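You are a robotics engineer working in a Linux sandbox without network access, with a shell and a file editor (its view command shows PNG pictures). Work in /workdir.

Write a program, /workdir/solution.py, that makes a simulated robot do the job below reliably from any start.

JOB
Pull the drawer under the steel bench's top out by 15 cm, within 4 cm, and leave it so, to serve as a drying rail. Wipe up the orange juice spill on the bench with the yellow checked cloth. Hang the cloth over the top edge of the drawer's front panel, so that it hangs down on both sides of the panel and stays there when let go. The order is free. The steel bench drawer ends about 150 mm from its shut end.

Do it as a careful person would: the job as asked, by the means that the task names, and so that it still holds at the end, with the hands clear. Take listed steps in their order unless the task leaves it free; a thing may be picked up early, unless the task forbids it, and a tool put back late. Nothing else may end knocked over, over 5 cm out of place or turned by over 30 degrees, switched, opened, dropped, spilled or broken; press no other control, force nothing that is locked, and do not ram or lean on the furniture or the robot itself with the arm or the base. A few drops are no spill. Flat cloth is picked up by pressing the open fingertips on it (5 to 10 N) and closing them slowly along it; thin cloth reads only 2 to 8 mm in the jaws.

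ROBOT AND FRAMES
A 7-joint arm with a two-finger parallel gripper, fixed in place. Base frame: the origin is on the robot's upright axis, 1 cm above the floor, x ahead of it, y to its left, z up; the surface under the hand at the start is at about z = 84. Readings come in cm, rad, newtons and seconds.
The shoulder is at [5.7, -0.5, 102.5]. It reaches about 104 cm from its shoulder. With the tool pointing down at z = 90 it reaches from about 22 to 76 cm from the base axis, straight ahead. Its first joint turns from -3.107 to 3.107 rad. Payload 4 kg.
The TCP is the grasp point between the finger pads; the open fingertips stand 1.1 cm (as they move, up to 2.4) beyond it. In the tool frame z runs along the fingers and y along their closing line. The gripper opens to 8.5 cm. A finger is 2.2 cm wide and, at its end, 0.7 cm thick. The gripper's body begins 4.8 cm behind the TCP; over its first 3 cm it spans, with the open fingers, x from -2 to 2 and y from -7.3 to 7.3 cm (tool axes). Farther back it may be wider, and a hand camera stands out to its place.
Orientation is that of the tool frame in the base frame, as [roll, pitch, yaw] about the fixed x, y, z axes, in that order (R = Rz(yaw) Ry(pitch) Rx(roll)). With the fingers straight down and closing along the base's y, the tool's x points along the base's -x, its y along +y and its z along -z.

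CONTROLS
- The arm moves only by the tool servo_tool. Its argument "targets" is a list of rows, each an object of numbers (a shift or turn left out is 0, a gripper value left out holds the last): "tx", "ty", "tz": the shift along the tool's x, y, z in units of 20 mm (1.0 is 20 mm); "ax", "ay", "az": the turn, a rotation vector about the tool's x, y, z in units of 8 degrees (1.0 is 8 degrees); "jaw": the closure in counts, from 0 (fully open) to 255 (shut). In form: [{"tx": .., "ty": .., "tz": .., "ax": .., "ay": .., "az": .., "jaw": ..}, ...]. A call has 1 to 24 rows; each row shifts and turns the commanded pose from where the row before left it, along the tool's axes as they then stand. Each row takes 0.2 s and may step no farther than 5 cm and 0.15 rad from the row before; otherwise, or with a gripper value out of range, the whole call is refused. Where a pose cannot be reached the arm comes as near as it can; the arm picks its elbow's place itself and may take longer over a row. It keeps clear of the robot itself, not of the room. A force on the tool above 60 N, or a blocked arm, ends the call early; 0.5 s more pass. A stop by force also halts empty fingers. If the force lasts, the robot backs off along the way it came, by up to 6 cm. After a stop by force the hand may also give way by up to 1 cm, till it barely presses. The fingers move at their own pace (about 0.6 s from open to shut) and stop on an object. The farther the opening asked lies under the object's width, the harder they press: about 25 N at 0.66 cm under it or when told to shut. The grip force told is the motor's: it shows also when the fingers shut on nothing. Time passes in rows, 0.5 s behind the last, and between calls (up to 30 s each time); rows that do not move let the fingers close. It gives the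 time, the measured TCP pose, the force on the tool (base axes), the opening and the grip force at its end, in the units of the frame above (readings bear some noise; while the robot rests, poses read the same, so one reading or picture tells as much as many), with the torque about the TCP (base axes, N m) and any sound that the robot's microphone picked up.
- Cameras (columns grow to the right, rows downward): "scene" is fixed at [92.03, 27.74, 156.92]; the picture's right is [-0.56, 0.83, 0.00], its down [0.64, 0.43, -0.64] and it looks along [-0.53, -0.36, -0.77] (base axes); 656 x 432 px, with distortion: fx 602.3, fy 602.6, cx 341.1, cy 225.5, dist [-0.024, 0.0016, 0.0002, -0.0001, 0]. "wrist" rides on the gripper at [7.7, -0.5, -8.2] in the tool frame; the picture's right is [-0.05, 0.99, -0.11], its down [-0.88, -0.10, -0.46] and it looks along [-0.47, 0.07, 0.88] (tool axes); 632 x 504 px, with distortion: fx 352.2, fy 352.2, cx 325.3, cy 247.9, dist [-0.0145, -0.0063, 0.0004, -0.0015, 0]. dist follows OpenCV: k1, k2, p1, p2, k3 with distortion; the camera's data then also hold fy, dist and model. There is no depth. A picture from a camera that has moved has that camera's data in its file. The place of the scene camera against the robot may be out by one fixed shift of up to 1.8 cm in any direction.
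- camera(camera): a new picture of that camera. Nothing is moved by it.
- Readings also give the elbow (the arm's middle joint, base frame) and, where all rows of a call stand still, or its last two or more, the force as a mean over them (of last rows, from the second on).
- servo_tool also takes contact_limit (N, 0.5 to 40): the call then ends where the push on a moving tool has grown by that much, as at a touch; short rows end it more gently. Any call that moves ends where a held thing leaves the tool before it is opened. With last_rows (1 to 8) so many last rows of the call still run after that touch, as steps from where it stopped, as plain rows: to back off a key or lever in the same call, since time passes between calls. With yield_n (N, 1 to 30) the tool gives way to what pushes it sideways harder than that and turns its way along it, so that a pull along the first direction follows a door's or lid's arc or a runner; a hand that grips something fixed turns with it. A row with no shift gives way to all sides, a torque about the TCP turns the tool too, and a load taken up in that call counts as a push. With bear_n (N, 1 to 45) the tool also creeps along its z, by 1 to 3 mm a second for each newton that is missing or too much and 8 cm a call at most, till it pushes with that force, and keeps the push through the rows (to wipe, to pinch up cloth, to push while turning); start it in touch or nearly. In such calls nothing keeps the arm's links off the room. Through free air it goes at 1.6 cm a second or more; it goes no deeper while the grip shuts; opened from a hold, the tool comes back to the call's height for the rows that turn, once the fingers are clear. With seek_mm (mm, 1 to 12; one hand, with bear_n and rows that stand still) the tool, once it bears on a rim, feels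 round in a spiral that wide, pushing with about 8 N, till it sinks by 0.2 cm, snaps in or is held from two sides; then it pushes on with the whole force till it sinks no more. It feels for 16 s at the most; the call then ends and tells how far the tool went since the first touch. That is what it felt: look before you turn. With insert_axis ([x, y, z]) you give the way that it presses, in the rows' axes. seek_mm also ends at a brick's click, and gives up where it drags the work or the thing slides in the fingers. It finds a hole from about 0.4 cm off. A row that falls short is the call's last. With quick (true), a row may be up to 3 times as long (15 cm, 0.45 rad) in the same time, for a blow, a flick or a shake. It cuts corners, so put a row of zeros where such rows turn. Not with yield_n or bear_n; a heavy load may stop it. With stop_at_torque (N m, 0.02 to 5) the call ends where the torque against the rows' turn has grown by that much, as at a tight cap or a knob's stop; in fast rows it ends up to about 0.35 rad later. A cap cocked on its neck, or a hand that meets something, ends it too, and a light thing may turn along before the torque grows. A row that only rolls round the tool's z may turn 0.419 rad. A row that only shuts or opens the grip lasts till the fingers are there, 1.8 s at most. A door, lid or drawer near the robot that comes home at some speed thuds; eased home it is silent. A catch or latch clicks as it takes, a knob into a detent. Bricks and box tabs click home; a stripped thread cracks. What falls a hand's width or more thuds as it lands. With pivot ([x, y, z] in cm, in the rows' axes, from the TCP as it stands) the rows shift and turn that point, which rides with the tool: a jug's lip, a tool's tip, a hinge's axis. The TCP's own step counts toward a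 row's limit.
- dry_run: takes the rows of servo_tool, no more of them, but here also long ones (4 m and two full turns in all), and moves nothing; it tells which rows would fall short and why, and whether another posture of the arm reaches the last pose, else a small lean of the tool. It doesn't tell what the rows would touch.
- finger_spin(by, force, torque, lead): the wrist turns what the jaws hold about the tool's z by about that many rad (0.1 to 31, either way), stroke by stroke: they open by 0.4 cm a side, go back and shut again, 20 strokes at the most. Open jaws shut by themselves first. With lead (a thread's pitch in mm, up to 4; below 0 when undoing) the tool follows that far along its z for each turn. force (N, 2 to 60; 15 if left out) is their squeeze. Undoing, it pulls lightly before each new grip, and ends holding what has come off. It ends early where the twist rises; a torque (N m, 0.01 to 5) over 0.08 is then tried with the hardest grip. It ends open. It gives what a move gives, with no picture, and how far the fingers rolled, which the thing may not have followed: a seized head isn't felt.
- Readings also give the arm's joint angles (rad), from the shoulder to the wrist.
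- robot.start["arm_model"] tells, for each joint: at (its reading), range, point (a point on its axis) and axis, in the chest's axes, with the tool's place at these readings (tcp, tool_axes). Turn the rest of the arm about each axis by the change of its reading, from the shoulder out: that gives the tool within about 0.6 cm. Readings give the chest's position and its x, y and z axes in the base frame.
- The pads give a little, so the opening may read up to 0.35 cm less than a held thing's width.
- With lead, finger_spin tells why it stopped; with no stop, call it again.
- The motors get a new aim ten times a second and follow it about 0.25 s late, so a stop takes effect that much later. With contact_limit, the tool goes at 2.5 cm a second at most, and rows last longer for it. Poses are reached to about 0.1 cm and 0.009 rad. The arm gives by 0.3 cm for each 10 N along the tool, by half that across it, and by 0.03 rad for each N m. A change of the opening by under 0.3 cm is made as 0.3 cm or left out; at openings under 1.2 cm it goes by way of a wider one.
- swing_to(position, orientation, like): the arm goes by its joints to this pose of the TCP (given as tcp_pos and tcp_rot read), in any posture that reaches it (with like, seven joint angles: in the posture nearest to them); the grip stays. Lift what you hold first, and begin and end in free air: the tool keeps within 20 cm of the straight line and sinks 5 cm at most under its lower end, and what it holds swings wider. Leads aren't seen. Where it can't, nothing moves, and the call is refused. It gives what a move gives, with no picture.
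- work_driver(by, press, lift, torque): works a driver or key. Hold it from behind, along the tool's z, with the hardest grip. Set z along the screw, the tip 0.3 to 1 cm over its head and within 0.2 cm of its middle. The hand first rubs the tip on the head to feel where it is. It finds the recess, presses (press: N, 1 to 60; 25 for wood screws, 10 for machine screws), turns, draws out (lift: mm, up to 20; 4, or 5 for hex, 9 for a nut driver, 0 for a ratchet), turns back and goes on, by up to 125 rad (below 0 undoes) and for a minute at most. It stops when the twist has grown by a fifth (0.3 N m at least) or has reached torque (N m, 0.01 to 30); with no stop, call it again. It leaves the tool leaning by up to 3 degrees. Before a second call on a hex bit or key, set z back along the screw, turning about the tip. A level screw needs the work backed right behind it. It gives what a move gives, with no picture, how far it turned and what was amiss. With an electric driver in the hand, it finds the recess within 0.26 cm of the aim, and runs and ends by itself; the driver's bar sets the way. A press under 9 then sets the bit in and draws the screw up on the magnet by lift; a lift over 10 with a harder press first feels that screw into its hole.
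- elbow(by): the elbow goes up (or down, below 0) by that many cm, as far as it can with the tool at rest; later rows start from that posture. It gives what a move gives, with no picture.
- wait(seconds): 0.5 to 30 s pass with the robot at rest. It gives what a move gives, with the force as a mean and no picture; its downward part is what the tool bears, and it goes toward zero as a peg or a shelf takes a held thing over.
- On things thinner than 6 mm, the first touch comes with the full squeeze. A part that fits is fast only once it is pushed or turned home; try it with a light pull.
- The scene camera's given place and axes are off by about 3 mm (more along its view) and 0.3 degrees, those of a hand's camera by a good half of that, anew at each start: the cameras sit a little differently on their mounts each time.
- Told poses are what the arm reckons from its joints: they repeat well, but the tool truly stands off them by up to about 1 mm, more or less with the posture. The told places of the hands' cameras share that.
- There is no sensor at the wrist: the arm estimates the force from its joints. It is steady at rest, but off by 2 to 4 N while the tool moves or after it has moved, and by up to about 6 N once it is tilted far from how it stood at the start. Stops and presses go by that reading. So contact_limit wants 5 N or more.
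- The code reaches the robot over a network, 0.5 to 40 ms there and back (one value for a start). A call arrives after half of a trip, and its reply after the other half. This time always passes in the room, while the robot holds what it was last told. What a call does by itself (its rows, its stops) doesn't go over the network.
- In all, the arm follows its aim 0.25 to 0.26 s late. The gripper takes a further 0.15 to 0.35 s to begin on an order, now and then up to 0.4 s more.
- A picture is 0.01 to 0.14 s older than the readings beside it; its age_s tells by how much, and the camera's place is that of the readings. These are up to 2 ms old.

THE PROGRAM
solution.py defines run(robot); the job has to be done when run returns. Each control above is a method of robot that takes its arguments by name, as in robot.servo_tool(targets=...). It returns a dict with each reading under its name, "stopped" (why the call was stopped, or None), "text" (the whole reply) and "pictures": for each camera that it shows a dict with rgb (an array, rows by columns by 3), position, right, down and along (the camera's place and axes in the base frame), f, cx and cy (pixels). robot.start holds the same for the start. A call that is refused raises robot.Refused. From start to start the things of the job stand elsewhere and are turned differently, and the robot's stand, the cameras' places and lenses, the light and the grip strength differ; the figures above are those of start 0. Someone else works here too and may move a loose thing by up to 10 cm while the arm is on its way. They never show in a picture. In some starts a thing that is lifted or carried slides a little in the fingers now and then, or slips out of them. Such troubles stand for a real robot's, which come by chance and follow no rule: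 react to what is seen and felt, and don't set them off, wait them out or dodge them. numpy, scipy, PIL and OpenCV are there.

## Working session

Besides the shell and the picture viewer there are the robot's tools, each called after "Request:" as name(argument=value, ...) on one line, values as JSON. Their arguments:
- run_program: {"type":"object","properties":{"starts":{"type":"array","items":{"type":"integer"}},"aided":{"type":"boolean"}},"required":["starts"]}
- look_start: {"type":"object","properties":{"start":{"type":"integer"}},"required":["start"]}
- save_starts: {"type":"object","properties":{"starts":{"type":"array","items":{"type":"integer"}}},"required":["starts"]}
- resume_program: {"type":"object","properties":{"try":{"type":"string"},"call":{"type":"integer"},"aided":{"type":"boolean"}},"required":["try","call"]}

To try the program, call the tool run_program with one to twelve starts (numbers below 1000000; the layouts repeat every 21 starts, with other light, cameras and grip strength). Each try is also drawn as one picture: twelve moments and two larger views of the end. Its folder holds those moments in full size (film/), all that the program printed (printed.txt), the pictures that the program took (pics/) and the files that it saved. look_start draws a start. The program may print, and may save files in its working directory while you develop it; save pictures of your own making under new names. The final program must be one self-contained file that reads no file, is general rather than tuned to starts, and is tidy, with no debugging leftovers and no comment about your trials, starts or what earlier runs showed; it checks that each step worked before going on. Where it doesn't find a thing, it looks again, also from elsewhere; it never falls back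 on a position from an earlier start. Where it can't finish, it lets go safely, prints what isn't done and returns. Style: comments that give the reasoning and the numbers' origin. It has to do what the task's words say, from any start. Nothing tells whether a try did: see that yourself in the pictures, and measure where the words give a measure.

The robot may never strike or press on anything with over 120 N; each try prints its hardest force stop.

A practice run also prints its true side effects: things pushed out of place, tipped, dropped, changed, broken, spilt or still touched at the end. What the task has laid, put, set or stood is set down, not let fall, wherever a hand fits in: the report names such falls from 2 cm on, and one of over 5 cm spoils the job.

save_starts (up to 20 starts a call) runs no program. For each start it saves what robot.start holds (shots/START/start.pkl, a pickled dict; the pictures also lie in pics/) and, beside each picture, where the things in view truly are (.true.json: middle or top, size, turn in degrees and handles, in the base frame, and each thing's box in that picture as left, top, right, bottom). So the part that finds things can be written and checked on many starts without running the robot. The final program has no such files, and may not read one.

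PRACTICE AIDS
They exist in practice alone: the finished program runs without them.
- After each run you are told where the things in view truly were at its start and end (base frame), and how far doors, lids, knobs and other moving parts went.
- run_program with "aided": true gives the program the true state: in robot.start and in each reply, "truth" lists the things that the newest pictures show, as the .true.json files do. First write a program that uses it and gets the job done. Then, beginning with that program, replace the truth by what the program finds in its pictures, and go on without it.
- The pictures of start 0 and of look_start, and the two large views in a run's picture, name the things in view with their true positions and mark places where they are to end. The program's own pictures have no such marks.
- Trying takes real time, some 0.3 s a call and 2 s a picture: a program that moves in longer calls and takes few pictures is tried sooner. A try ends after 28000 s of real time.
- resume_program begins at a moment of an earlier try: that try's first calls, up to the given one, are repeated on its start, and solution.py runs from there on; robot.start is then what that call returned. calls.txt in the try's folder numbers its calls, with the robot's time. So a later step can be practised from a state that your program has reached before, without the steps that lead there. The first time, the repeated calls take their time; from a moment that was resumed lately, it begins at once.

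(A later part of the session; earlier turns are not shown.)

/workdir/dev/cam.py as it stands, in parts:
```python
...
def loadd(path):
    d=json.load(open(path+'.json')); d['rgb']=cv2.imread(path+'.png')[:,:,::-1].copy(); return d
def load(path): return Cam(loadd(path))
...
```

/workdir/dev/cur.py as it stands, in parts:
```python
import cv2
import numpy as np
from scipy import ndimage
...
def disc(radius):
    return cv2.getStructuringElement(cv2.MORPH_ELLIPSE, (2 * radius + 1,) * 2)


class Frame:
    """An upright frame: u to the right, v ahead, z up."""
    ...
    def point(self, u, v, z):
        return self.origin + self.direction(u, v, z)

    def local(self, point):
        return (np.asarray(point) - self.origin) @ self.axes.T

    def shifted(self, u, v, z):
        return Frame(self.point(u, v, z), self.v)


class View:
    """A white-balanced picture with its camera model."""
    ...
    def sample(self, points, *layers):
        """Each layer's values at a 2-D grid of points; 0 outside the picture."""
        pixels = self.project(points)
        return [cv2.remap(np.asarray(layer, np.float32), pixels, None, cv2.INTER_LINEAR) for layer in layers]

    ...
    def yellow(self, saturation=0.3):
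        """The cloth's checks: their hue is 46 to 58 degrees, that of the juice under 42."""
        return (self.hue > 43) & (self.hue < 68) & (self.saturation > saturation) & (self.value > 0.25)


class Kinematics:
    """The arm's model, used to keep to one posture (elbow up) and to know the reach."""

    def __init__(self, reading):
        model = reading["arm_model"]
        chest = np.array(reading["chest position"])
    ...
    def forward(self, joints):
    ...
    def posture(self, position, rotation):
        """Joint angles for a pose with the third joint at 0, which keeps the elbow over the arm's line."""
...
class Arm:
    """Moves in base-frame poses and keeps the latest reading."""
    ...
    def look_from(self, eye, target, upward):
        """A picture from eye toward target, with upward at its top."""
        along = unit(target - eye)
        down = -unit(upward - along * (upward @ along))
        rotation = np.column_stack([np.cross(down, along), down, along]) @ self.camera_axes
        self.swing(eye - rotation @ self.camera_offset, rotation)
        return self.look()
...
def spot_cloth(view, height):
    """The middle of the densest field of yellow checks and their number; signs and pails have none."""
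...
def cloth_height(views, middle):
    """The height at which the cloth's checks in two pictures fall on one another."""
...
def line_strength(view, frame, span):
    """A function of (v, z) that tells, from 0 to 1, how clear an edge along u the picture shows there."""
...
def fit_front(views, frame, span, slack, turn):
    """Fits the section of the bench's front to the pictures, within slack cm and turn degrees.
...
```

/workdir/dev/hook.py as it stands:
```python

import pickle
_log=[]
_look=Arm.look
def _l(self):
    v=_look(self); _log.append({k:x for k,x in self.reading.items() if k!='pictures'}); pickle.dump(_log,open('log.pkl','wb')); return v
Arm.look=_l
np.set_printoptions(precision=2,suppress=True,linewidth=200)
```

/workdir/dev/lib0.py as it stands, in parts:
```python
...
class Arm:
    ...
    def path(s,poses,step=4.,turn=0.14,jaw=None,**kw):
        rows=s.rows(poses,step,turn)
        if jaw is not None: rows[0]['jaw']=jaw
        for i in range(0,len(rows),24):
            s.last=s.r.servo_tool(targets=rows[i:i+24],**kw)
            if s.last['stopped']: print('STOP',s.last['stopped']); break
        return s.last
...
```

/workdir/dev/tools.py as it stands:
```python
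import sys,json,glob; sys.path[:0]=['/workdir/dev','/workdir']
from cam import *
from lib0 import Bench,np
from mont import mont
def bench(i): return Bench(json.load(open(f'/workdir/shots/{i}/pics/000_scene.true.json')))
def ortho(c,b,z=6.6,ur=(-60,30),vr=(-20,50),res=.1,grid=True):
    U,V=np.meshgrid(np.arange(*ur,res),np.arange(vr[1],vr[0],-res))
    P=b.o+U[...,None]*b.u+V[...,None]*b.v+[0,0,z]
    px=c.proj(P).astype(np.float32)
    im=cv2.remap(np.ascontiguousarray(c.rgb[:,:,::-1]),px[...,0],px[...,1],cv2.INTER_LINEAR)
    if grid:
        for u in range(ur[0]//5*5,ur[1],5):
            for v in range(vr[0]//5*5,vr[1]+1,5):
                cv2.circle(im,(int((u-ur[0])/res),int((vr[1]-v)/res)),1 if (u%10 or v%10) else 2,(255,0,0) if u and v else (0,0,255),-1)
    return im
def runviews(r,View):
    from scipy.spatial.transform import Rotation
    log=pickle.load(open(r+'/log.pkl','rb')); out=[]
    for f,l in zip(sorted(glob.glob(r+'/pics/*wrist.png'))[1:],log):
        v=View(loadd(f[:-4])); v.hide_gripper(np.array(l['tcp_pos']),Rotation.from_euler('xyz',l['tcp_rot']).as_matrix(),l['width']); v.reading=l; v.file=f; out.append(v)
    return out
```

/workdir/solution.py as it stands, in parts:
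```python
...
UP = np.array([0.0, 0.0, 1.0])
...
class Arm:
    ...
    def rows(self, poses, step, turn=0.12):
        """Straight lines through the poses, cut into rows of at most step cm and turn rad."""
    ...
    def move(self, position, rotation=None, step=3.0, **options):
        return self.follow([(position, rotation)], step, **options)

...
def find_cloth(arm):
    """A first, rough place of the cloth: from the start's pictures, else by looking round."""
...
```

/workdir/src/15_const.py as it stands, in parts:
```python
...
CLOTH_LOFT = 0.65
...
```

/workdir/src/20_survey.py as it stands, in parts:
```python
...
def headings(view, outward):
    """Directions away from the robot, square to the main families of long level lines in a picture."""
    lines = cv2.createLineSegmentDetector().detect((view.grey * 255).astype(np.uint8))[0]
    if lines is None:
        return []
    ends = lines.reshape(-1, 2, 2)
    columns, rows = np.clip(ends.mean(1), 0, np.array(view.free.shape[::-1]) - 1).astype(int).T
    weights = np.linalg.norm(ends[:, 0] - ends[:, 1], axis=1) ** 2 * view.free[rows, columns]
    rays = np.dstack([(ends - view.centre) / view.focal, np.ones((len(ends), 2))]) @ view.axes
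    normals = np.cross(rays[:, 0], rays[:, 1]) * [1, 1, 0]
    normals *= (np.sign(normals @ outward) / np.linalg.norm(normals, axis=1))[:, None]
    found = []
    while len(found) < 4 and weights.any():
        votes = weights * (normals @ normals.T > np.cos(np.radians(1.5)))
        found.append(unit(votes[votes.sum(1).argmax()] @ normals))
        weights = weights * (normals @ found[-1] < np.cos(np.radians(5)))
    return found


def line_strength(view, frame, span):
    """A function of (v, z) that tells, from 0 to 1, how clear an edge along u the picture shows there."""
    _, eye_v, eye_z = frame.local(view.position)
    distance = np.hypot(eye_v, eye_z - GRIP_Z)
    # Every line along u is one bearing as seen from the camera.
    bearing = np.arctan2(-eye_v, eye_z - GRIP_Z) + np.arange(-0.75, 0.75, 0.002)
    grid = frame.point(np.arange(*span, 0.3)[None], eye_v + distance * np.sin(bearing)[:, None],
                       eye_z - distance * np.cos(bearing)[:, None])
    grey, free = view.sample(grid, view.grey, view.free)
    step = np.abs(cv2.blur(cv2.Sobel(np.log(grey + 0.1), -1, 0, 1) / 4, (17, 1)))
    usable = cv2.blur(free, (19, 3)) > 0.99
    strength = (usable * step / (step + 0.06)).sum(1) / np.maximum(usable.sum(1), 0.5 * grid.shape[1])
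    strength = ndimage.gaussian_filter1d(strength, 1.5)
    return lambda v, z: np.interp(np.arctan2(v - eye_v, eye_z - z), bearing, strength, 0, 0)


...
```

```bash
cd /workdir && cat dev/cam.py dev/e7.py dev/e6.py; cat mont.py last.sh; ls runs/011_start22 runs/011_start22/pics runs/011_start30; cat runs/011_start30/printed.txt runs/011_start30/calls.txt runs/011_start22/printed.txt
```

```text
import json,numpy as np,cv2,pickle
class Cam:
    def __init__(s,d):
        s.rgb=d.get('rgb'); s.o=np.array(d['position'],float)
        s.M=np.array([d['right'],d['down'],d['along']],float)
        s.K=np.array([[d['f'],0,d['cx']],[0,d.get('fy',d['f']),d['cy']],[0,0,1.]]); s.dist=np.array(d.get('dist',[0]*5),float)
    def rays(s,px):
        n=cv2.undistortPoints(np.asarray(px,float).reshape(-1,1,2),s.K,s.dist).reshape(-1,2)
        return np.c_[n,np.ones(len(n))]@s.M
    def plane(s,px,z):
        r=s.rays(px); return s.o+r*((z-s.o[2])/r[:,2])[:,None]
    def proj(s,P):
        c=(np.asarray(P,float)-s.o)@s.M.T
        x=c[...,0]/c[...,2]; y=c[...,1]/c[...,2]; r=x*x+y*y; k1,k2,p1,p2,k3=s.dist
        g=1+r*(k1+r*(k2+r*k3))
        X=x*g+2*p1*x*y+p2*(r+2*x*x); Y=y*g+p1*(r+2*y*y)+2*p2*x*y
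        out=np.stack([s.K[0,0]*X+s.K[0,2],s.K[1,1]*Y+s.K[1,2]],-1)
        out[(c[...,2]<=0)|(r>3)]=-1e4
        return out
def loadd(path):
    d=json.load(open(path+'.json')); d['rgb']=cv2.imread(path+'.png')[:,:,::-1].copy(); return d
def load(path): return Cam(loadd(path))
def tri(obs):
    A=np.zeros((3,3));b=np.zeros(3)
    for c,px in obs:
        r=c.rays([px])[0]; r/=np.linalg.norm(r); P=np.eye(3)-np.outer(r,r); A+=P; b+=P@c.o
    X=np.linalg.solve(A,b)
    return X,[np.round(c.proj(X[None])[0]-px,1) for c,px in obs]
def run(robot):
    a=Arm(robot)
    d=15.46
    def T(v,z,t):
        R=frame(b.D(.35,np.sin(t),-np.cos(t)),b.u); return (b.P(-3,v-d,z)-R[:,2]*2.4,R)
    a.path([T(13,40,0)],step=3.)
    a.path([T(11,19,0)],step=2.5); both(a)
    a.path([T(4,17,0.1),T(-2,13,.3),T(-6,7,.6)],step=2.); both(a)
    a.path([T(-7,1,.9),T(-6,-4,1.1),T(-4,-7,1.2)],step=2.); both(a)
    a.jaw(140,1); both(a)
    a.path([T(-10,-7,1.2),T(-14,10,1)],step=4.); both(a)
    a.path([(b.P(-14,-12,25),frame(b.D(.7,0,-1),b.u))],step=4.); both(a)
def run(robot):
    a=Arm(robot)
    def sw(p,R): a.swing(p,R,k.sols(p,R)[0][0])
    def crumbs(): print('  crumbs',[b.B(t['centre'])[:2].round(1).tolist() for t in a.o['truth'] if 'crumb' in t['name'] or 'paper cup' in t['name']])
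    sw(b.P(-25,10,38),frame(b.D(.3,.1,-1),b.u)); a.pic(); crumbs()
    sw(b.P(-10,-20,18),frame(b.D(.3,1,-1),b.u))
    R=frame(b.v,b.u)
    sw(b.P(-5,-12,0.2),R)
    a.move(b.P(-5,-0.6,0.2),R,jaw=100,step=2)
    a.jaw(255,1)
    a.move(a.p-b.v*16,None,step=1.2); print(b.M.T@a.F,a.last['ft_torque'])
    a.jaw(100,1)
    a.move(a.p-b.v*5)
    a.move(b.P(-8,-22,18),frame(b.D(.3,1,-1),b.u),jaw=0)
    R=frame(-Z,b.u)
    sw(b.P(-24,17,25),R); a.pic(); crumbs()
    a.move(b.P(-17.3,16.5,8.5),R)
    a.last=robot.servo_tool(targets=[{}]*6+[dict(jaw=int(j)) for j in np.linspace(32,255,8)]+[{}]*1,bear_n=7); print(b.B(a.p),a.last['width'],a.last['time_s'])
    both(a)
    a.path([(b.P(-22,15,20),R),(b.P(-31,12,38),frame(b.D(.3,.1,-1),b.u))],step=3); a.pic(); crumbs(); a.pic('scene'); cl(a)
    R=frame(b.D(.55,.25,-1),b.u)
    a.path([(b.P(-10,13,10.6),R)],step=3.5); both(a)
    ax=[float(x) for x in R.T@-Z]
    p=a.p
    pts=[(0,0)]*3+[(2,4.5),(4,-2.5),(6,4.5),(8,-2.5),(10,4.5),(12,-2.5),(14,4.5),(17,2)]
    a.path([(p+b.D(x,y,0),None) for x,y in pts],step=2.6,bear_n=7,insert_axis=ax); print(b.B(a.p),a.last['text'])
    both(a)
    a.path([(b.P(4,13,24),R),(b.P(-18,8,40),R)],step=4); both(a)
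import sys,cv2,numpy as np
def mont(files,out,cols=4,scale=0.6,labels=None):
    ims=[]
    for i,f in enumerate(files):
        im=cv2.imread(f) if isinstance(f,str) else f
        im=cv2.resize(im,None,fx=scale,fy=scale,interpolation=cv2.INTER_AREA)
        t=labels[i] if labels else (f[-28:] if isinstance(f,str) else str(i))
        cv2.putText(im,str(t),(3,14),0,0.45,(0,0,255),1)
        ims.append(im)
    h=max(i.shape[0] for i in ims);w=max(i.shape[1] for i in ims)
    rows=(len(ims)+cols-1)//cols
    M=np.zeros((rows*h,cols*w,3),np.uint8)
    for k,im in enumerate(ims):
        M[k//cols*h:k//cols*h+im.shape[0],k%cols*w:k%cols*w+im.shape[1]]=im
    cv2.imwrite(out,M)
if __name__=='__main__':
    mont(sys.argv[4:],sys.argv[1],int(sys.argv[2]),float(sys.argv[3]))
# usage: last.sh run n [cols] [scale]
r=$(ls -d runs/$1*); python3 mont.py m1.png ${3:-$2} ${4:-0.72} $(ls $r/pics/*wrist.png | tail -n $2) $(ls $r/pics/*scene.png | tail -n $2); tail -n 22 $r/calls.txt | tr '\n' ';'; date
runs/011_start22:
calls.txt
film
film.png
log.pkl
pics
printed.txt
solution.py

runs/011_start22/pics:
000_scene.json
000_scene.png
000_wrist.json
000_wrist.png
003_wrist.json
003_wrist.png
005_wrist.json
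005_wrist.png
008_wrist.json
008_wrist.png
011_wrist.json
011_wrist.png
013_wrist.json
013_wrist.png
017_wrist.json
017_wrist.png
019_wrist.json
019_wrist.png
022_wrist.json
022_wrist.png
025_wrist.json
025_wrist.png
027_wrist.json
027_wrist.png

runs/011_start30:
film
film.png
pics
printed.txt
solution.py
Traceback (most recent call last):
  File "solution.py", line 501, in run
    b,out,m=find_bench(arm); print(E(b),out)
            ~~~~~~~~~~^^^^^
  File "solution.py", line 419, in find_bench
    frame, overview = find_top(arm, middle, side)
                      ~~~~~~~~^^^^^^^^^^^^^^^^^^^
  File "solution.py", line 500, in find_top
    r=ft(*a); print('top',E(r[0])); return r
  File "solution.py", line 395, in find_top
    views = [arm.look_from(toward.point(0, -12, 42), toward.point(0, -8, 0), toward.v),
             ~~~~~~~~~~~~~^^^^^^^^^^^^^^^^^^^^^^^^^^^^^^^^^^^^^^^^^^^^^^^^^^^^^^^^^^^^
  File "solution.py", line 245, in look_from
    self.swing(eye - rotation @ self.camera_offset, rotation)
    ~~~~~~~~~~^^^^^^^^^^^^^^^^^^^^^^^^^^^^^^^^^^^^^^^^^^^^^^^
  File "solution.py", line 229, in swing
    self.reading = self.robot.swing_to(
                   ~~~~~~~~~~~~~~~~~~~^
Refused: it found no way there; nothing moved
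top [89.75° u-37.01 v15.66 z1.05]
first 8.0 0.19 -3.5 0.1
top [89.79° u-37.01 v15.67 z1.05]
top [89.86° u-37.01 v15.68 z1.05]
first 2.0 0.26 -1.1 0.05
top [91.23° u-32.71 v15.54 z0.35]
Traceback (most recent call last):
  File "solution.py", line 501, in run
    b,out,m=find_bench(arm); print(E(b),out)
            ~~~~~~~~~~^^^^^
  File "solution.py", line 440, in find_bench
    raise Failed("the bench's drawer was not found")
<run_path>.Failed: the bench's drawer was not foundcat: runs/011_start30/calls.txt: No such file or directory
```

```bash
cd /workdir && python3 mont.py m1.png 4 0.6 runs/011_start22/pics/000_scene.png runs/011_start22/pics/00[0358]_wrist.png runs/011_start22/pics/01[139]_wrist.png
```

```text
(no output)
```

View /workdir/m1.png

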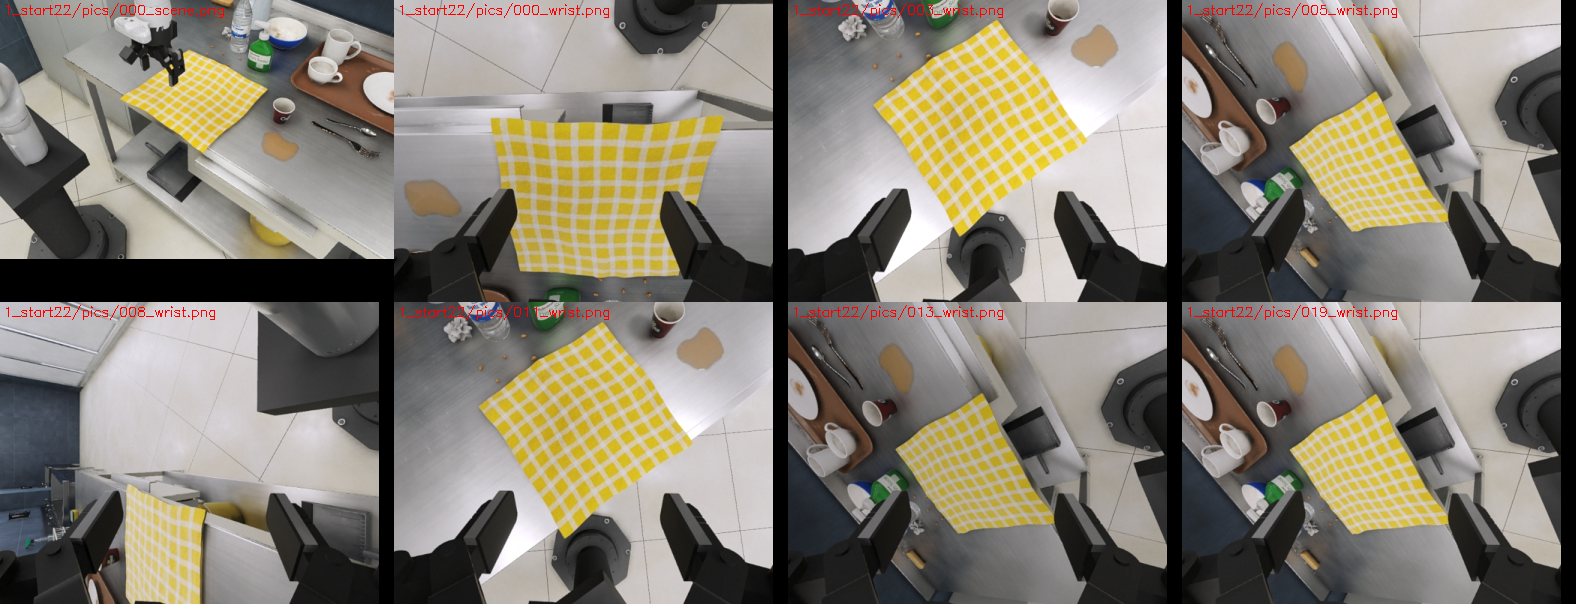

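```bash
cd /workdir && cat src/*.py > dev/cur.py && cat > dev/t3.py <<'E'
import sys; sys.path.insert(0,'dev')
from tools import *
import cur; from cur import *
np.set_printoptions(precision=2,suppress=True)
for r in sorted(glob.glob('runs/011_*')):
    s=int(r.split('start')[1])
    try: V=runviews(r,View)
    except Exception as e: continue
    b=bench(s%21); T=Frame(b.o,b.v).shifted(0,2.5,6.6)
    E=lambda f:'[%.2f° u%.2f v%.2f z%.2f]'%(np.degrees(np.arctan2(f.v@T.u,f.v@T.v)),*T.local(f.origin))
    views=V[:2]
    middle,_=spot_cloth(views[0],85); h,m=cloth_height(views,middle); middle[2]=h-CLOTH_LOFT
    toward=Frame(middle,middle-np.array([0,0,102]))
    print(r,T.local(views[0].position),T.local(views[1].position))
    for a in headings(views[1],toward.v):
        f=fit_front(views, Frame(middle - 20 * a, a), (5,45), 20, 0); print('  ',E(f[0]),f[1:])
E
python3 dev/t3.py
```

```text
runs/011_start22 [-36.98   5.9   41.53] [-17.04 -21.04  35.5 ]
   [0.47° u-30.17 v-0.16 z0.75] (np.float64(0.09999999999968878), np.float64(0.2703492149001138))
   [121.42° u-33.70 v16.74 z-0.95] (np.float64(2.8999999999997286), np.float64(0.19691335785728822))
   [31.34° u-30.43 v13.45 z0.15] (np.float64(0.7999999999996987), np.float64(0.17171650036932315))
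   [89.75° u-37.05 v14.52 z1.05] (np.float64(1.9999999999997158), np.float64(0.2896861973416823))
runs/011_start25 [-40.54   4.    41.29] [-19.75 -22.26  35.29]
   [0.15° u-29.45 v0.36 z-0.15] (np.float64(0.2999999999996916), np.float64(0.2807607984450001))
   [119.86° u-29.58 v15.75 z-1.35] (np.float64(0.49999999999969447), np.float64(0.1936288264779746))
   [90.60° u-33.06 v15.49 z-1.15] (np.float64(7.3999999999997925), np.float64(0.24255076203786152))
   [-6.71° u-27.76 v0.15 z-0.15] (np.float64(4.499999999999751), np.float64(0.20844927934531424))
runs/011_start33 [-35.31  -0.77  42.83] [ -9.23 -22.    36.84]
   [0.19° u-30.64 v0.17 z0.25] (np.float64(0.2999999999996916), np.float64(0.30258122144917265))
   [-58.79° u-29.14 v13.98 z-0.25] (np.float64(2.8999999999997286), np.float64(0.17743933207204007))
   [50.19° u-42.56 v4.71 z-0.05] (np.float64(6.799999999999784), np.float64(0.2294024681266745))
   [95.99° u-30.64 v14.88 z-0.05] (np.float64(3.199999999999733), np.float64(0.23689201887656477))
runs/011_start38 [-37.81   6.09  42.04] [-19.47 -22.09  36.01]
   [0.34° u-30.60 v0.15 z0.15] (np.float64(0.2999999999996916), np.float64(0.2742892817877204))
   [119.60° u-31.48 v15.28 z-1.15] (np.float64(-3.126388037344441e-13), np.float64(0.22335129172888907))
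   [90.49° u-43.70 v14.77 z-0.15] (np.float64(2.5999999999997243), np.float64(0.26305830661195434))
   [31.68° u-30.86 v14.01 z0.45] (np.float64(0.8999999999997002), np.float64(0.1476281365385499))
runs/011_start40 [-34.67   1.2   41.22] [-15.42 -26.28  35.23]
   [0.33° u-30.05 v-0.04 z0.55] (np.float64(0.1999999999996902), np.float64(0.32942777538714446))
   [119.98° u-36.53 v18.80 z-0.65] (np.float64(0.2999999999996916), np.float64(0.1877318256142267))
   [31.27° u-31.19 v12.95 z-1.05] (np.float64(1.4999999999997087), np.float64(0.17068914579560573))
   [87.43° u-41.09 v14.26 z0.15] (np.float64(2.5999999999997243), np.float64(0.24078501651026082))
```

```bash
cd /workdir && python3 - <<'E'
import re
p='src/10_base.py'; s=open(p).read()
s=s.replace('''        return (self.hue > 43) & (self.hue < 68) & (self.saturation > saturation) & (self.value > 0.25)
''','''        return (self.hue > 43) & (self.hue < 68) & (self.saturation > saturation) & (self.value > 0.25)

    @cached_property
    def bare(self):
        """Where neither gripper nor cloth is seen: the cloth's stripes would pass for edges of the bench."""
        cloth = cv2.morphologyEx(self.yellow(0.45).astype(np.uint8), cv2.MORPH_CLOSE, disc(8))
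        return self.free * (1 - cv2.dilate(cloth, disc(3)))
''')
s=s.replace("import cv2\n","from functools import cached_property\n\nimport cv2\n",1)
open(p,'w').write(s)
p='src/20_survey.py'; s=open(p).read()
s=s.replace("** 2 * view.free[rows, columns]","** 2 * view.bare[rows, columns]")
s=s.replace('''    grey, free = view.sample(grid, view.grey, view.free)
    step = np.abs(cv2.blur(cv2.Sobel(np.log(grey + 0.1), -1, 0, 1) / 4, (17, 1)))
    usable = cv2.blur(free, (19, 3)) > 0.99''','''    grey, bare = view.sample(grid, view.grey, view.bare)
    step = np.abs(cv2.blur(cv2.Sobel(np.log(grey + 0.1), -1, 0, 1) / 4, (17, 1)))
    usable = cv2.blur(bare, (19, 3)) > 0.99''')
open(p,'w').write(s)
E
cat src/*.py > dev/cur.py; python3 dev/t3.py; ls runs/010_start0/pics | head -30; cat runs/010_start0/solution.py | tail -30
```

```text
runs/011_start22 [-36.98   5.9   41.53] [-17.04 -21.04  35.5 ]
   [0.62° u-30.16 v-0.16 z0.65] (np.float64(-3.126388037344441e-13), np.float64(0.19890446939295417))
   [121.57° u-37.98 v19.32 z-0.95] (np.float64(0.1999999999996902), np.float64(0.07007713431699025))
   [31.04° u-44.13 v-9.12 z-0.95] (np.float64(5.399999999999764), np.float64(0.15047692040721508))
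   [89.77° u-38.05 v14.51 z1.05] (np.float64(0.7999999999996987), np.float64(0.22829754576672173))
runs/011_start25 [-40.54   4.    41.29] [-19.75 -22.26  35.29]
   [119.86° u-29.41 v15.65 z-0.55] (np.float64(-3.126388037344441e-13), np.float64(0.10493493041802429))
   [0.01° u-29.46 v0.36 z-0.35] (np.float64(0.2999999999996916), np.float64(0.20487104441379608))
   [90.40° u-32.76 v15.53 z-0.65] (np.float64(7.699999999999797), np.float64(0.18781316971616685))
   [32.15° u-46.39 v-11.48 z0.15] (np.float64(2.499999999999723), np.float64(0.13112532711394476))
runs/011_start33 [-35.31  -0.77  42.83] [ -9.23 -22.    36.84]
   [0.14° u-30.63 v0.07 z0.25] (np.float64(0.2999999999996916), np.float64(0.2677810716097641))
   [-58.94° u-19.48 v8.11 z0.65] (np.float64(2.099999999999717), np.float64(0.1338755325217354))
   [50.18° u-42.48 v4.77 z0.35] (np.float64(6.799999999999784), np.float64(0.22803595205955812))
   [31.51° u-43.61 v-6.37 z0.95] (np.float64(2.3999999999997215), np.float64(0.17865353798007352))
runs/011_start38 [-37.81   6.09  42.04] [-19.47 -22.09  36.01]
   [0.33° u-30.59 v0.05 z0.25] (np.float64(0.1999999999996902), np.float64(0.21381475849484227))
   [119.60° u-31.31 v15.18 z-1.35] (np.float64(0.09999999999968878), np.float64(0.18779711316844017))
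   [32.28° u-44.53 v-7.99 z0.65] (np.float64(5.79999999999977), np.float64(0.13074981346302877))
   [91.01° u-40.31 v14.62 z0.25] (np.float64(0.5999999999996959), np.float64(0.1937208709901465))
runs/011_start40 [-34.67   1.2   41.22] [-15.42 -26.28  35.23]
   [0.32° u-30.04 v-0.04 z0.55] (np.float64(0.1999999999996902), np.float64(0.3069891861906739))
   [120.43° u-32.26 v16.19 z-1.05] (np.float64(4.599999999999753), np.float64(0.07107643605666478))
   [31.27° u-31.35 v12.70 z-1.05] (np.float64(1.1999999999997044), np.float64(0.14222985315636266))
   [86.68° u-42.29 v14.25 z-0.95] (np.float64(2.5999999999997243), np.float64(0.18544652275643675))
000_scene.json
000_scene.png
000_wrist.json
000_wrist.png
003_wrist.json
003_wrist.png
005_wrist.json
005_wrist.png
008_wrist.json
008_wrist.png
011_wrist.json
011_wrist.png
013_wrist.json
013_wrist.png
    tint, = view.sample(grid, view.saturation * view.yellow(0.1))
    # The checks repeat every 3.5 cm.
    peaks = cv2.GaussianBlur(tint, (0, 0), 0.5 / cell) - cv2.GaussianBlur(tint, (0, 0), 1.5 / cell)
    _, _, stats, middles = cv2.connectedComponentsWithStats((peaks > 0.04).astype(np.uint8), connectivity=4)
    area = stats[:, cv2.CC_STAT_AREA] * cell ** 2
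    checks = middles[(area > 1.5) & (area < 9) & (stats[:, 2:4].max(1) * cell < 4.5)] * cell + x[0]
    if len(checks) == 0:
        return None, 0
    near = np.linalg.norm(checks[:, None] - checks, axis=2)
    checks = checks[(near < 5.5).sum(1) >= 4]
    if len(checks) == 0:
        return None, 0
    near = np.linalg.norm(checks[:, None] - checks, axis=2) < 24
    field = checks[near[near.sum(1).argmax()]]
    return np.r_[field.mean(0), height], len(field)

def run(robot):
    import pickle
    arm=Arm(robot); log=[]
    dr=robot.start['truth'][0]; h=np.array(dr['handles'][0]); b=Frame(h,np.array(dr['centre'])-h)
    cam=robot.camera
    def rec(v): log.append(dict(arm.reading)); print(b.local(arm.position).round(1),arm.reading['joint angles'],arm.reading['time_s'])
    C,_=max((spot_cloth(View(p),85) for p in robot.start['pictures'].values()),key=lambda f:f[1])
    g=Frame(C,C-arm.model.shoulder)
    rec(arm.look_from(g.point(-6,-14,42),g.point(0,-10,0),g.v))
    rec(arm.look_from(g.point(22,-10,42),g.point(12,-6,0),g.v))
    rec(arm.look_from(b.point(-6,-6,40),b.point(-4,6,6),b.u))
    rec(arm.look_from(b.point(-8,-28,24),b.point(-3,0,0),b.u))
    rec(arm.look_from(b.point(-6,-34,4),b.point(-2,0,-1),b.u))
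    pickle.dump(log,open('log.pkl','wb'))
```

```bash
cd /workdir && cat > dev/t3.py <<'E'
import sys; sys.path.insert(0,'dev')
from tools import *
import cur; from cur import *
np.set_printoptions(precision=2,suppress=True)
print([ (i,Frame(bench(i).o,bench(i).v).shifted(0,2.5,6.6).local([0,0,85])[:2].round().tolist(), Frame(bench(i).o,bench(i).v).shifted(0,2.5,6.6).local(Kinematics(pickle.load(open(f'shots/{i}/start.pkl','rb'))).shoulder).round().tolist()) for i in range(20)])
for r in sorted(glob.glob('runs/011_*')):
    s=int(r.split('start')[1])
    try: V=runviews(r,View)
    except Exception as e: continue
    b=bench(s%21); T=Frame(b.o,b.v).shifted(0,2.5,6.6)
    sh=Kinematics(pickle.load(open(f'shots/{s%21}/start.pkl','rb'))).shoulder
    E=lambda f:'[%.2f° u%.2f v%.2f z%.2f]'%(np.degrees(np.arctan2(f.v@T.u,f.v@T.v)),*T.local(f.origin))
    views=V[:2]
    middle,_=spot_cloth(views[0],85); h,m=cloth_height(views,middle); middle[2]=h-CLOTH_LOFT
    toward=Frame(middle,middle-sh)
    print(r,T.local(views[0].position),T.local(views[1].position))
    for a in headings(views[1],toward.v):
        room=(middle-sh)@a-24
        if room<0: continue
        f=fit_front(views[1:], Frame(middle - (9+room/2) * a, a), (5,45), room/2, 0); print('  ',E(f[0]),np.array(f[1:]))
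E
python3 dev/t3.py
```

```text
[(0, [-63.0, -31.0], [-58.0, -27.0, 18.0]), (1, [-62.0, -34.0], [-62.0, -28.0, 17.0]), (2, [-64.0, -35.0], [-60.0, -31.0, 18.0]), (3, [-62.0, -36.0], [-57.0, -33.0, 17.0]), (4, [-70.0, -36.0], [-65.0, -32.0, 17.0]), (5, [-67.0, -38.0], [-61.0, -37.0, 18.0]), (6, [-68.0, -36.0], [-64.0, -32.0, 18.0]), (7, [-65.0, -32.0], [-61.0, -28.0, 17.0]), (8, [-69.0, -38.0], [-65.0, -34.0, 17.0]), (9, [-50.0, -39.0], [-50.0, -33.0, 17.0]), (10, [-63.0, -36.0], [-63.0, -30.0, 18.0]), (11, [-61.0, -36.0], [-58.0, -31.0, 18.0]), (12, [-50.0, -29.0], [-45.0, -26.0, 18.0]), (13, [-67.0, -36.0], [-63.0, -32.0, 18.0]), (14, [-66.0, -36.0], [-62.0, -32.0, 18.0]), (15, [-66.0, -33.0], [-62.0, -29.0, 18.0]), (16, [-63.0, -37.0], [-63.0, -31.0, 18.0]), (17, [-68.0, -23.0], [-62.0, -23.0, 17.0]), (18, [-63.0, -36.0], [-62.0, -30.0, 18.0]), (19, [-67.0, -33.0], [-61.0, -33.0, 17.0])]
runs/011_start22 [-36.98   5.9   41.53] [-17.04 -21.04  35.5 ]
   [0.62° u-30.18 v-2.76 z0.55] [5.7  0.31]
   [30.74° u-44.29 v-9.43 z-0.95] [5.1  0.23]
   [90.07° u-39.02 v14.45 z-0.85] [0.8 0.2]
runs/011_start25 [-40.54   4.    41.29] [-19.75 -22.26  35.29]
   [0.31° u-29.45 v-2.69 z0.05] [6.7 0.3]
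   [90.55° u-38.47 v15.57 z-1.15] [2.1  0.15]
   [32.00° u-47.54 v-13.38 z-0.15] [0.3  0.23]
runs/011_start33 [-35.31  -0.77  42.83] [ -9.23 -22.    36.84]
   [0.14° u-30.64 v0.73 z-1.05] [9.3  0.35]
   [50.18° u-39.21 v7.53 z0.05] [11.2   0.22]
   [31.36° u-40.73 v-1.68 z0.95] [7.9  0.23]
runs/011_start38 [-37.81   6.09  42.04] [-19.47 -22.09  36.01]
   [0.33° u-30.57 v0.72 z-0.85] [0.4  0.34]
   [31.68° u-44.56 v-8.17 z0.25] [0.3  0.21]
   [91.01° u-40.10 v14.65 z0.65] [0.5  0.26]
runs/011_start40 [-34.67   1.2   41.22] [-15.42 -26.28  35.23]
   [0.17° u-30.07 v-2.26 z-0.85] [9.7  0.41]
   [31.42° u-49.30 v-16.75 z-1.05] [3.9  0.25]
   [86.98° u-45.38 v14.05 z-1.05] [1.5  0.22]
```

```bash
cd /workdir && cat > dev/t4.py <<'E'
import sys; sys.path.insert(0,'dev')
from tools import *
import cur; from cur import *
np.set_printoptions(precision=2,suppress=True,linewidth=200)
class R: pass
for i in range(20):
    r=R(); r.start=pickle.load(open(f'shots/{i}/start.pkl','rb')); arm=Arm(r)
    b=bench(i); T=Frame(b.o,b.v).shifted(0,2.5,6.6)
    middle=T.point(-30.9,14.5,0); toward=Frame(middle,middle-arm.model.shoulder)
    got=[]
    arm.swing=lambda p,R_: got.append((p,R_)); arm.look=lambda:None
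    arm.look_from(toward.point(0, -12, 42), toward.point(0, -8, 0), toward.v)
    q0=np.array(r.start['joint angles']); q1=arm.model.posture(*got[0])
    path=np.array([T.local(arm.model.forward(q0+(q1-q0)*s)[0]) for s in np.linspace(0,1,21)])
    print(i,q0,q1,path[0].round(),path[-1].round(),path[:,2].min().round(1),np.abs(path-np.linspace(path[0],path[-1],21)).max().round())
print(r.start['arm_model']['range'])
E
python3 dev/t4.py
```

```text
0 [-0.54  0.43 -1.14  1.53  0.39  1.43  2.52] [ 0.14 -0.29  0.    1.93 -0.25  0.96  0.35] [-33.   4.  22.] [-39.   3.  31.] 21.6 3.0
1 [-0.77  0.04  0.02  1.57 -0.    1.54 -2.35] [-0.6  -0.18  0.    1.74  0.04  1.1   0.02] [-38.  -5.  27.] [-39.   2.  31.] 27.0 1.0
2 [ 0.24  0.26  0.62  1.63 -0.15  1.31 -2.73] [ 0.31 -0.19  0.    1.85 -0.03  0.9  -0.02] [-23. -14.  20.] [-39.   3.  31.] 19.7 2.0
3 [ 0.05  0.23  0.57  1.38 -0.12  1.58 -2.64] [ 0.34 -0.16  0.    1.75 -0.03  1.07 -0.08] [-19. -19.  27.] [-39.   2.  31.] 27.5 3.0
4 [ 0.32  0.23  0.64  1.42 -0.13  1.54 -2.82] [ 0.17 -0.08  0.    1.7  -0.02  1.    0.07] [-32. -10.  26.] [-39.   3.  30.] 25.6 2.0
5 [ 1.34  0.11 -0.01  1.58  0.    1.45  1.8 ] [ 0.87 -0.07  0.    1.77 -0.12  0.86  0.14] [-58.  -1.  25.] [-39.   3.  30.] 25.0 2.0
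6 [-0.51  0.46  0.35  1.21 -0.15  1.5  -2.3 ] [ 0.07 -0.13  0.    1.83 -0.04  0.87 -0.04] [-15. -23.  23.] [-40.   4.  30.] 22.6 3.0
7 [ 0.29  0.03 -0.21  1.51  0.01  1.6   2.63] [-0.   -0.19  0.    1.74 -0.13  1.13  0.19] [-55.   4.  29.] [-40.   3.  31.] 28.8 1.0
8 [-0.38  0.46  0.43  1.22 -0.19  1.5  -2.35] [ 0.27 -0.05  0.    1.63  0.12  1.09 -0.16] [-16. -28.  21.] [-40.   2.  31.] 21.3 3.0
9 [ 0.47  0.16  0.83  1.49 -0.12  1.54 -2.78] [-0.37 -0.26  0.    1.85  0.    1.02 -0.09] [-42.   3.  27.] [-37.   1.  30.] 26.4 1.0
10 [ 0.02  0.25  0.65  1.53 -0.15  1.41 -2.5 ] [-0.58 -0.15  0.    1.76  0.03  1.05 -0.03] [-44.   5.  23.] [-40.   2.  31.] 22.7 1.0
11 [-0.08  0.23  0.41  1.53 -0.09  1.4  -2.65] [ 0.06 -0.21  0.    1.85 -0.13  0.97  0.21] [-22. -12.  23.] [-39.   2.  31.] 23.0 1.0
12 [-0.09  0.32 -0.65  1.62  0.2   1.27  2.54] [ 0.46 -0.46  0.    1.98 -0.09  1.13  0.13] [-27.  10.  18.] [-37.   1.  30.] 18.2 1.0
13 [ 0.15  0.21  0.4   1.42 -0.08  1.53 -2.9 ] [ 0.12 -0.15  0.    1.8  -0.11  0.94  0.17] [-31.  -8.  27.] [-40.   3.  31.] 26.9 1.0
14 [-0.31  0.36 -0.94  1.52  0.29  1.41  2.5 ] [ 0.18 -0.14  0.    1.78  0.02  0.98  0.02] [-45.   5.  22.] [-38.   2.  31.] 21.5 2.0
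15 [-0.72  0.58 -1.56  1.45  0.59  1.67  2.37] [ 0.09 -0.17  0.    1.77 -0.01  1.05  0.05] [-41.   4.  26.] [-40.   3.  31.] 22.3 6.0
16 [-1.76  0.17  0.03  1.55 -0.01  1.42 -1.36] [-0.5  -0.16  0.    1.81 -0.    0.95 -0.01] [-26. -42.  24.] [-40.   3.  31.] 23.6 8.0
17 [ 0.81  0.25 -0.06  1.4   0.02  1.49  2.28] [ 0.9  -0.32  0.    1.9   0.02  1.04  0.01] [-34.   8.  25.] [-40.   3.  30.] 24.6 1.0
18 [-0.84  0.29  0.03  1.53 -0.01  1.32 -2.27] [-0.52 -0.17  0.    1.8  -0.06  0.96 -0.01] [-27.  -6.  19.] [-40.   4.  31.] 19.1 1.0
19 [ 0.9   0.57  1.66  1.45 -0.57  1.72 -2.46] [ 0.86 -0.11  0.    1.69 -0.09  1.08  0.14] [-21. -32.  25.] [-39.   2.  31.] 21.7 6.0
[[-3.05433, 3.05433], [-2.19911, 2.19911], [-3.05433, 3.05433], [0.03491, 2.53073], [-3.05433, 3.05433], [-2.04204, 2.04204], [-3.05433, 3.05433]]
```

```bash
cd /workdir && cat > dev/t5.py <<'E'
import sys; sys.path.insert(0,'dev')
from tools import *
import cur; from cur import *
np.set_printoptions(precision=2,suppress=True,linewidth=200)
class R: pass
r=R(); r.start=pickle.load(open(f'shots/9/start.pkl','rb')); arm=Arm(r)
b=bench(9); T=Frame(b.o,b.v).shifted(0,2.5,6.6)
for c in ('scene','wrist'):
    v=View(loadd('runs/011_start30/pics/000_'+c)); m,n=spot_cloth(v,85); print(T.local(v.position),m,T.local(m),n)
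    toward=Frame(m,m-arm.model.shoulder)
    got=[]
    arm.swing=lambda p,R_: got.append((p,R_)); arm.look=lambda:None
    arm.look_from(toward.point(0, -12, 42), toward.point(0, -8, 0), toward.v)
    print(got[0][0],arm.model.posture(*got[0]))
E
python3 dev/t5.py
```

```text
[-27.1   52.97  69.15] [ 47.34 -20.69  85.  ] [-29.21   8.34  -0.6 ] 70
[ 34.33 -13.64 115.27] [-0.45 -0.38  0.    1.94  0.    1.05 -0.1 ]
[ -4.05 -39.86  27.31] [ 45.29 -28.23  85.  ] [-21.67   6.29  -0.6 ] 16
[ 33.56 -19.22 115.27] [-0.61 -0.33  0.    1.91  0.    1.03 -0.09]
```

Request:
save_starts(starts=[21,22,23,24,25,26,27,28,29,30,31,32,33,34,35,36,37,38,39,40])

```text
shots/21: start.pkl, pics/000_scene.true.json, pics/000_wrist.true.json
shots/22: start.pkl, pics/000_scene.true.json, pics/000_wrist.true.json
shots/23: start.pkl, pics/000_scene.true.json, pics/000_wrist.true.json
shots/24: start.pkl, pics/000_scene.true.json, pics/000_wrist.true.json
shots/25: start.pkl, pics/000_scene.true.json, pics/000_wrist.true.json
shots/26: start.pkl, pics/000_scene.true.json, pics/000_wrist.true.json
shots/27: start.pkl, pics/000_scene.true.json, pics/000_wrist.true.json
shots/28: start.pkl, pics/000_scene.true.json, pics/000_wrist.true.json
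shots/29: start.pkl, pics/000_scene.true.json, pics/000_wrist.true.json
shots/30: start.pkl, pics/000_scene.true.json, pics/000_wrist.true.json
shots/31: start.pkl, pics/000_scene.true.json, pics/000_wrist.true.json
shots/32: start.pkl, pics/000_scene.true.json, pics/000_wrist.true.json
shots/33: start.pkl, pics/000_scene.true.json, pics/000_wrist.true.json
shots/34: start.pkl, pics/000_scene.true.json, pics/000_wrist.true.json
shots/35: start.pkl, pics/000_scene.true.json, pics/000_wrist.true.json
shots/36: start.pkl, pics/000_scene.true.json, pics/000_wrist.true.json
shots/37: start.pkl, pics/000_scene.true.json, pics/000_wrist.true.json
shots/38: start.pkl, pics/000_scene.true.json, pics/000_wrist.true.json
shots/39: start.pkl, pics/000_scene.true.json, pics/000_wrist.true.json
shots/40: start.pkl, pics/000_scene.true.json, pics/000_wrist.true.json
```

```bash
cd /workdir && sed -i 's/for i in range(20):/for i in range(21,41):/' dev/t4.py && python3 dev/t4.py; python3 - <<'E'
import sys; sys.path.insert(0,'dev')
from tools import *
for i in range(21,41): print(i,(bench(i).o-bench(i-21).o).round(1),end='; ')
E
```

```text
21 [ 0.23  0.21  0.47  1.39 -0.09  1.56 -2.92] [ 0.29 -0.3   0.    1.93 -0.03  0.95  0.14] [-24.  -6.  28.] [-39.   2.  30.] 28.3 1.0
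22 [-0.83  0.27  0.04  1.53 -0.01  1.35 -2.27] [-0.55 -0.19  0.    1.77  0.09  1.05 -0.08] [-30.  -2.  20.] [-39.   3.  31.] 19.6 1.0
23 [-0.99  0.27  0.07  1.41 -0.02  1.46 -2.09] [ 0.36 -0.17  0.    1.82  0.06  0.97 -0.09] [-20. -46.  24.] [-39.   3.  31.] 24.4 9.0
24 [-0.54  0.47 -1.19  1.58  0.44  1.39  2.45] [ 0.26 -0.21  0.    1.87 -0.13  0.91  0.2 ] [-34.   1.  19.] [-38.   2.  30.] 18.5 4.0
25 [ 2.24 -0.7   1.45  1.55  0.69  1.66  2.4 ] [ 0.12 -0.11  0.    1.75 -0.12  0.92  0.2 ] [-37.  -4.  22.] [-39.   3.  31.] 21.7 9.0
26 [ 0.4   0.37 -0.28  1.22  0.1   1.57  2.48] [ 0.93 -0.05  0.    1.69  0.06  0.99 -0.01] [-26.  -7.  26.] [-38.   1.  31.] 26.2 1.0
27 [-0.5   0.31  0.41  1.37 -0.12  1.49 -2.25] [ 0.09 -0.1   0.    1.75  0.04  0.99 -0.14] [-20. -27.  25.] [-40.   3.  31.] 24.6 4.0
28 [ 2.25 -0.68  1.44  1.5   0.68  1.71  2.4 ] [ 0.13 -0.24  0.    1.83  0.1   0.99 -0.08] [-37.   4.  23.] [-38.   3.  31.] 23.4 8.0
29 [ 0.47  0.24 -0.19  1.36  0.04  1.55  2.49] [ 0.19 -0.05  0.    1.63 -0.03  1.06  0.01] [-57.   6.  26.] [-39.   2.  31.] 26.2 1.0
30 [-1.55  0.36  0.    1.43 -0.    1.36 -1.58] [-0.41 -0.27  0.    1.9  -0.01  0.89  0.06] [ -4. -32.  19.] [-35.   2.  31.] 18.6 6.0
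31 [-1.85  0.31  0.02  1.5  -0.01  1.33 -1.28] [-0.61 -0.15  0.    1.78 -0.    0.99  0.03] [-21. -44.  20.] [-39.   2.  31.] 19.5 8.0
32 [ 2.06 -0.78  1.38  1.58  0.77  1.7   2.51] [ 0.18 -0.21  0.    1.85  0.05  0.93 -0.14] [-28.  -4.  22.] [-38.   3.  31.] 22.3 9.0
33 [-0.66  0.24  0.13  1.47 -0.03  1.43 -2.36] [ 0.44 -0.49  0.    2.03 -0.09  1.05  0.14] [ -4. -28.  24.] [-36.   1.  30.] 23.7 7.0
34 [ 0.02  0.37  0.67  1.47 -0.23  1.38 -2.48] [ 0.23 -0.13  0.    1.79  0.04  0.94 -0.18] [-21. -16.  20.] [-40.   4.  30.] 20.1 2.0
35 [-0.07  0.3  -0.73  1.49  0.2   1.42  2.48] [ 0.23 -0.11  0.    1.69  0.06  1.1  -0.1 ] [-49.   7.  23.] [-39.   2.  31.] 22.5 1.0
36 [-0.85  0.28  0.01  1.57 -0.    1.3  -2.28] [ 0.06 -0.21  0.    1.85 -0.04  0.94  0.17] [-20. -29.  19.] [-39.   2.  30.] 18.7 4.0
37 [-0.31  0.24  0.43  1.31 -0.1   1.61 -2.41] [-0.52 -0.14  0.    1.77 -0.01  1.02 -0.05] [-35.   0.  29.] [-40.   2.  31.] 29.0 1.0
38 [ 1.01  0.07 -0.01  1.6   0.    1.48  2.12] [ 0.89 -0.29  0.    1.83  0.03  1.13  0.09] [-43.   6.  25.] [-40.   2.  31.] 25.5 0.0
39 [-1.46  0.12  0.01  1.54 -0.    1.48 -1.67] [-0.44 -0.14  0.    1.75  0.08  1.08 -0.12] [-26. -30.  25.] [-40.   2.  31.] 25.5 4.0
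40 [ 0.23  0.23  0.65  1.48 -0.14  1.48 -2.72] [ 1.   -0.14  0.    1.77  0.08  0.95 -0.16] [-22. -41.  23.] [-39.   3.  30.] 23.4 8.0
[[-3.05433, 3.05433], [-2.19911, 2.19911], [-3.05433, 3.05433], [0.03491, 2.53073], [-3.05433, 3.05433], [-2.04204, 2.04204], [-3.05433, 3.05433]]
21 [0. 0. 0.]; 22 [0. 0. 0.]; 23 [ 0.  -0.1  0. ]; 24 [0. 0. 0.]; 25 [0. 0. 0.]; 26 [0. 0. 0.]; 27 [0. 0. 0.]; 28 [0. 0. 0.]; 29 [0. 0. 0.]; 30 [0. 0. 0.]; 31 [0. 0. 0.]; 32 [0. 0. 0.]; 33 [0. 0. 0.]; 34 [0. 0. 0.]; 35 [0. 0. 0.]; 36 [0. 0. 0.]; 37 [0. 0. 0.]; 38 [0. 0. 0.]; 39 [0. 0. 0.]; 40 [0. 0. 0.]; 
```

```bash
cd /workdir && cat > dev/e10.py <<'E'

def run(robot):
    arm=Arm(robot)
    middle=find_cloth(arm); toward = Frame(middle, middle - arm.model.shoulder)
    got=[]
    sw=arm.swing; arm.swing=lambda p,R_: got.append((p,R_)); arm.look=lambda:None
    arm.look_from(toward.point(0, -12, 42), toward.point(0, -8, 0), toward.v)
    p,R=got[0]; q=arm.model.posture(p,R); print(p,q)
    print(robot.dry_run(targets=arm.rows([(p,R)],50,3))['text'])
    def tr(n,p,R,**k):
        try:
            arm.reading=robot.swing_to(position=p.tolist(),orientation=Rotation.from_matrix(R).as_euler('xyz').tolist(),**k); print(n,'ok',arm.reading['joint angles']); return True
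        except robot.Refused as e: print(n,e)
    tr('like',p,R,like=q.tolist())
    tr('same place',arm.position+[0,0,1],arm.rotation)
    tr('like',p,R,like=q.tolist())
    arm.move(arm.position+8*UP)
    tr('like',p,R,like=q.tolist())
    tr('nolike',p,R)
E
cat src/*.py dev/hook.py dev/e10.py > solution.py
```

```text
(no output)
```

Request:
run_program(starts=[30], aided=true)

```text
start 30: the program ran to its end; ended at 11 s after 7 calls; force stops 0; side effects: none; picture: runs/013_start30/film.png
truly, at the start (base frame, cm): steel bench drawer middle [59.5, -49.9, 71.4], slid to 0.0 (shut 0.0, open 60.5); cleaning cloth middle [53.4, -19.0, 85.9], its own corners [[36.9, -2.1, 85.3], [36.7, -34.4, 85.4], [69.0, -35.2, 85.8], [69.1, -3.0, 86.0]], 100% lying open
truly, at the end (base frame, cm): steel bench drawer middle [59.5, -49.9, 71.4], slid to 0.0 (shut 0.0, open 60.5); cleaning cloth middle [53.4, -19.0, 85.9], its own corners [[36.9, -2.1, 85.3], [36.7, -34.4, 85.4], [69.0, -35.2, 85.8], [69.1, -3.0, 86.0]], 100% lying open
truly, parts that move: steel bench drawer slides from 0 (shut) to 605 (open) mm: 0 at the start, 0 to 0 on the way, 0 at the end
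[ 35.28 -15.47 115.51] [-0.5  -0.4   0.    1.99 -0.01  0.93  0.07]
every row is in reach
like ok [-0.487, -0.401, 0.007, 1.99, -0.007, 0.929, 0.066]
same place ok [-0.485, -0.401, 0.007, 1.957, -0.005, 0.962, 0.065]
like ok [-0.485, -0.4, 0.01, 1.991, -0.007, 0.927, 0.068]
like ok [-0.473, -0.401, 0.017, 1.99, 0.002, 0.929, 0.059]
nolike ok [-0.473, -0.4, 0.014, 1.99, 0.002, 0.929, 0.058]
```

```bash
cd /workdir && cat > dev/t6.py <<'E'
import sys; sys.path.insert(0,'dev')
from tools import *
import cur; from cur import *
np.set_printoptions(precision=2,suppress=True,linewidth=200)
v=np.arange(-5,4,.05)[None]; z=np.arange(2,-22,-.05)[:,None]
acc=0;n=0
for r in sorted(glob.glob('runs/01[01]_*')):
    s=int(r.split('start')[1])
    if s in(22,30): continue
    V=runviews(r,View)
    b=bench(s); T=Frame(b.o,b.v).shifted(0,2.5,6.6)
    for w in V[:5]:
        e=T.local(w.position)
        if e[1]<-15:
            acc=acc+line_strength(w,T,(-16,16))(v,z); n+=1
acc/=n
mx=(ndimage.maximum_filter(acc,11)==acc)&(acc>.27)
for i,j in zip(*np.nonzero(mx)): print(round(v[0,j],2),round(z[i,0],2),round(acc[i,j],2))
cv2.imwrite('m1.png',cv2.resize((acc/acc.max()*255).astype(np.uint8),None,fx=2,fy=2))
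E
python3 dev/t6.py; python3 mont.py m2.png 4 0.6 $(ls runs/011_start38/pics/*wrist.png | tail -n 8)
```

```text
-3.25 2.0 0.45
3.95 0.5 0.33
2.55 0.2 0.32
0.1 0.1 0.58
-2.45 -0.0 0.33
-2.85 -0.05 0.33
-5.0 -0.8 0.57
3.9 -2.1 0.32
-5.0 -2.95 0.3
-3.2 -4.4 0.56
0.15 -4.55 0.64
3.0 -4.7 0.31
-5.0 -4.8 0.31
-2.55 -4.95 0.59
0.4 -5.15 0.65
2.7 -5.4 0.4
-0.5 -6.6 0.32
3.75 -7.15 0.4
-2.6 -7.45 0.3
1.35 -8.05 0.5
3.95 -8.35 0.44
-3.9 -14.25 0.41
-2.3 -16.1 0.4
-5.0 -17.15 0.3
-2.7 -18.15 0.33
0.7 -19.6 0.67
3.0 -20.6 0.29
3.95 -21.0 0.29
2.75 -21.95 0.43
```

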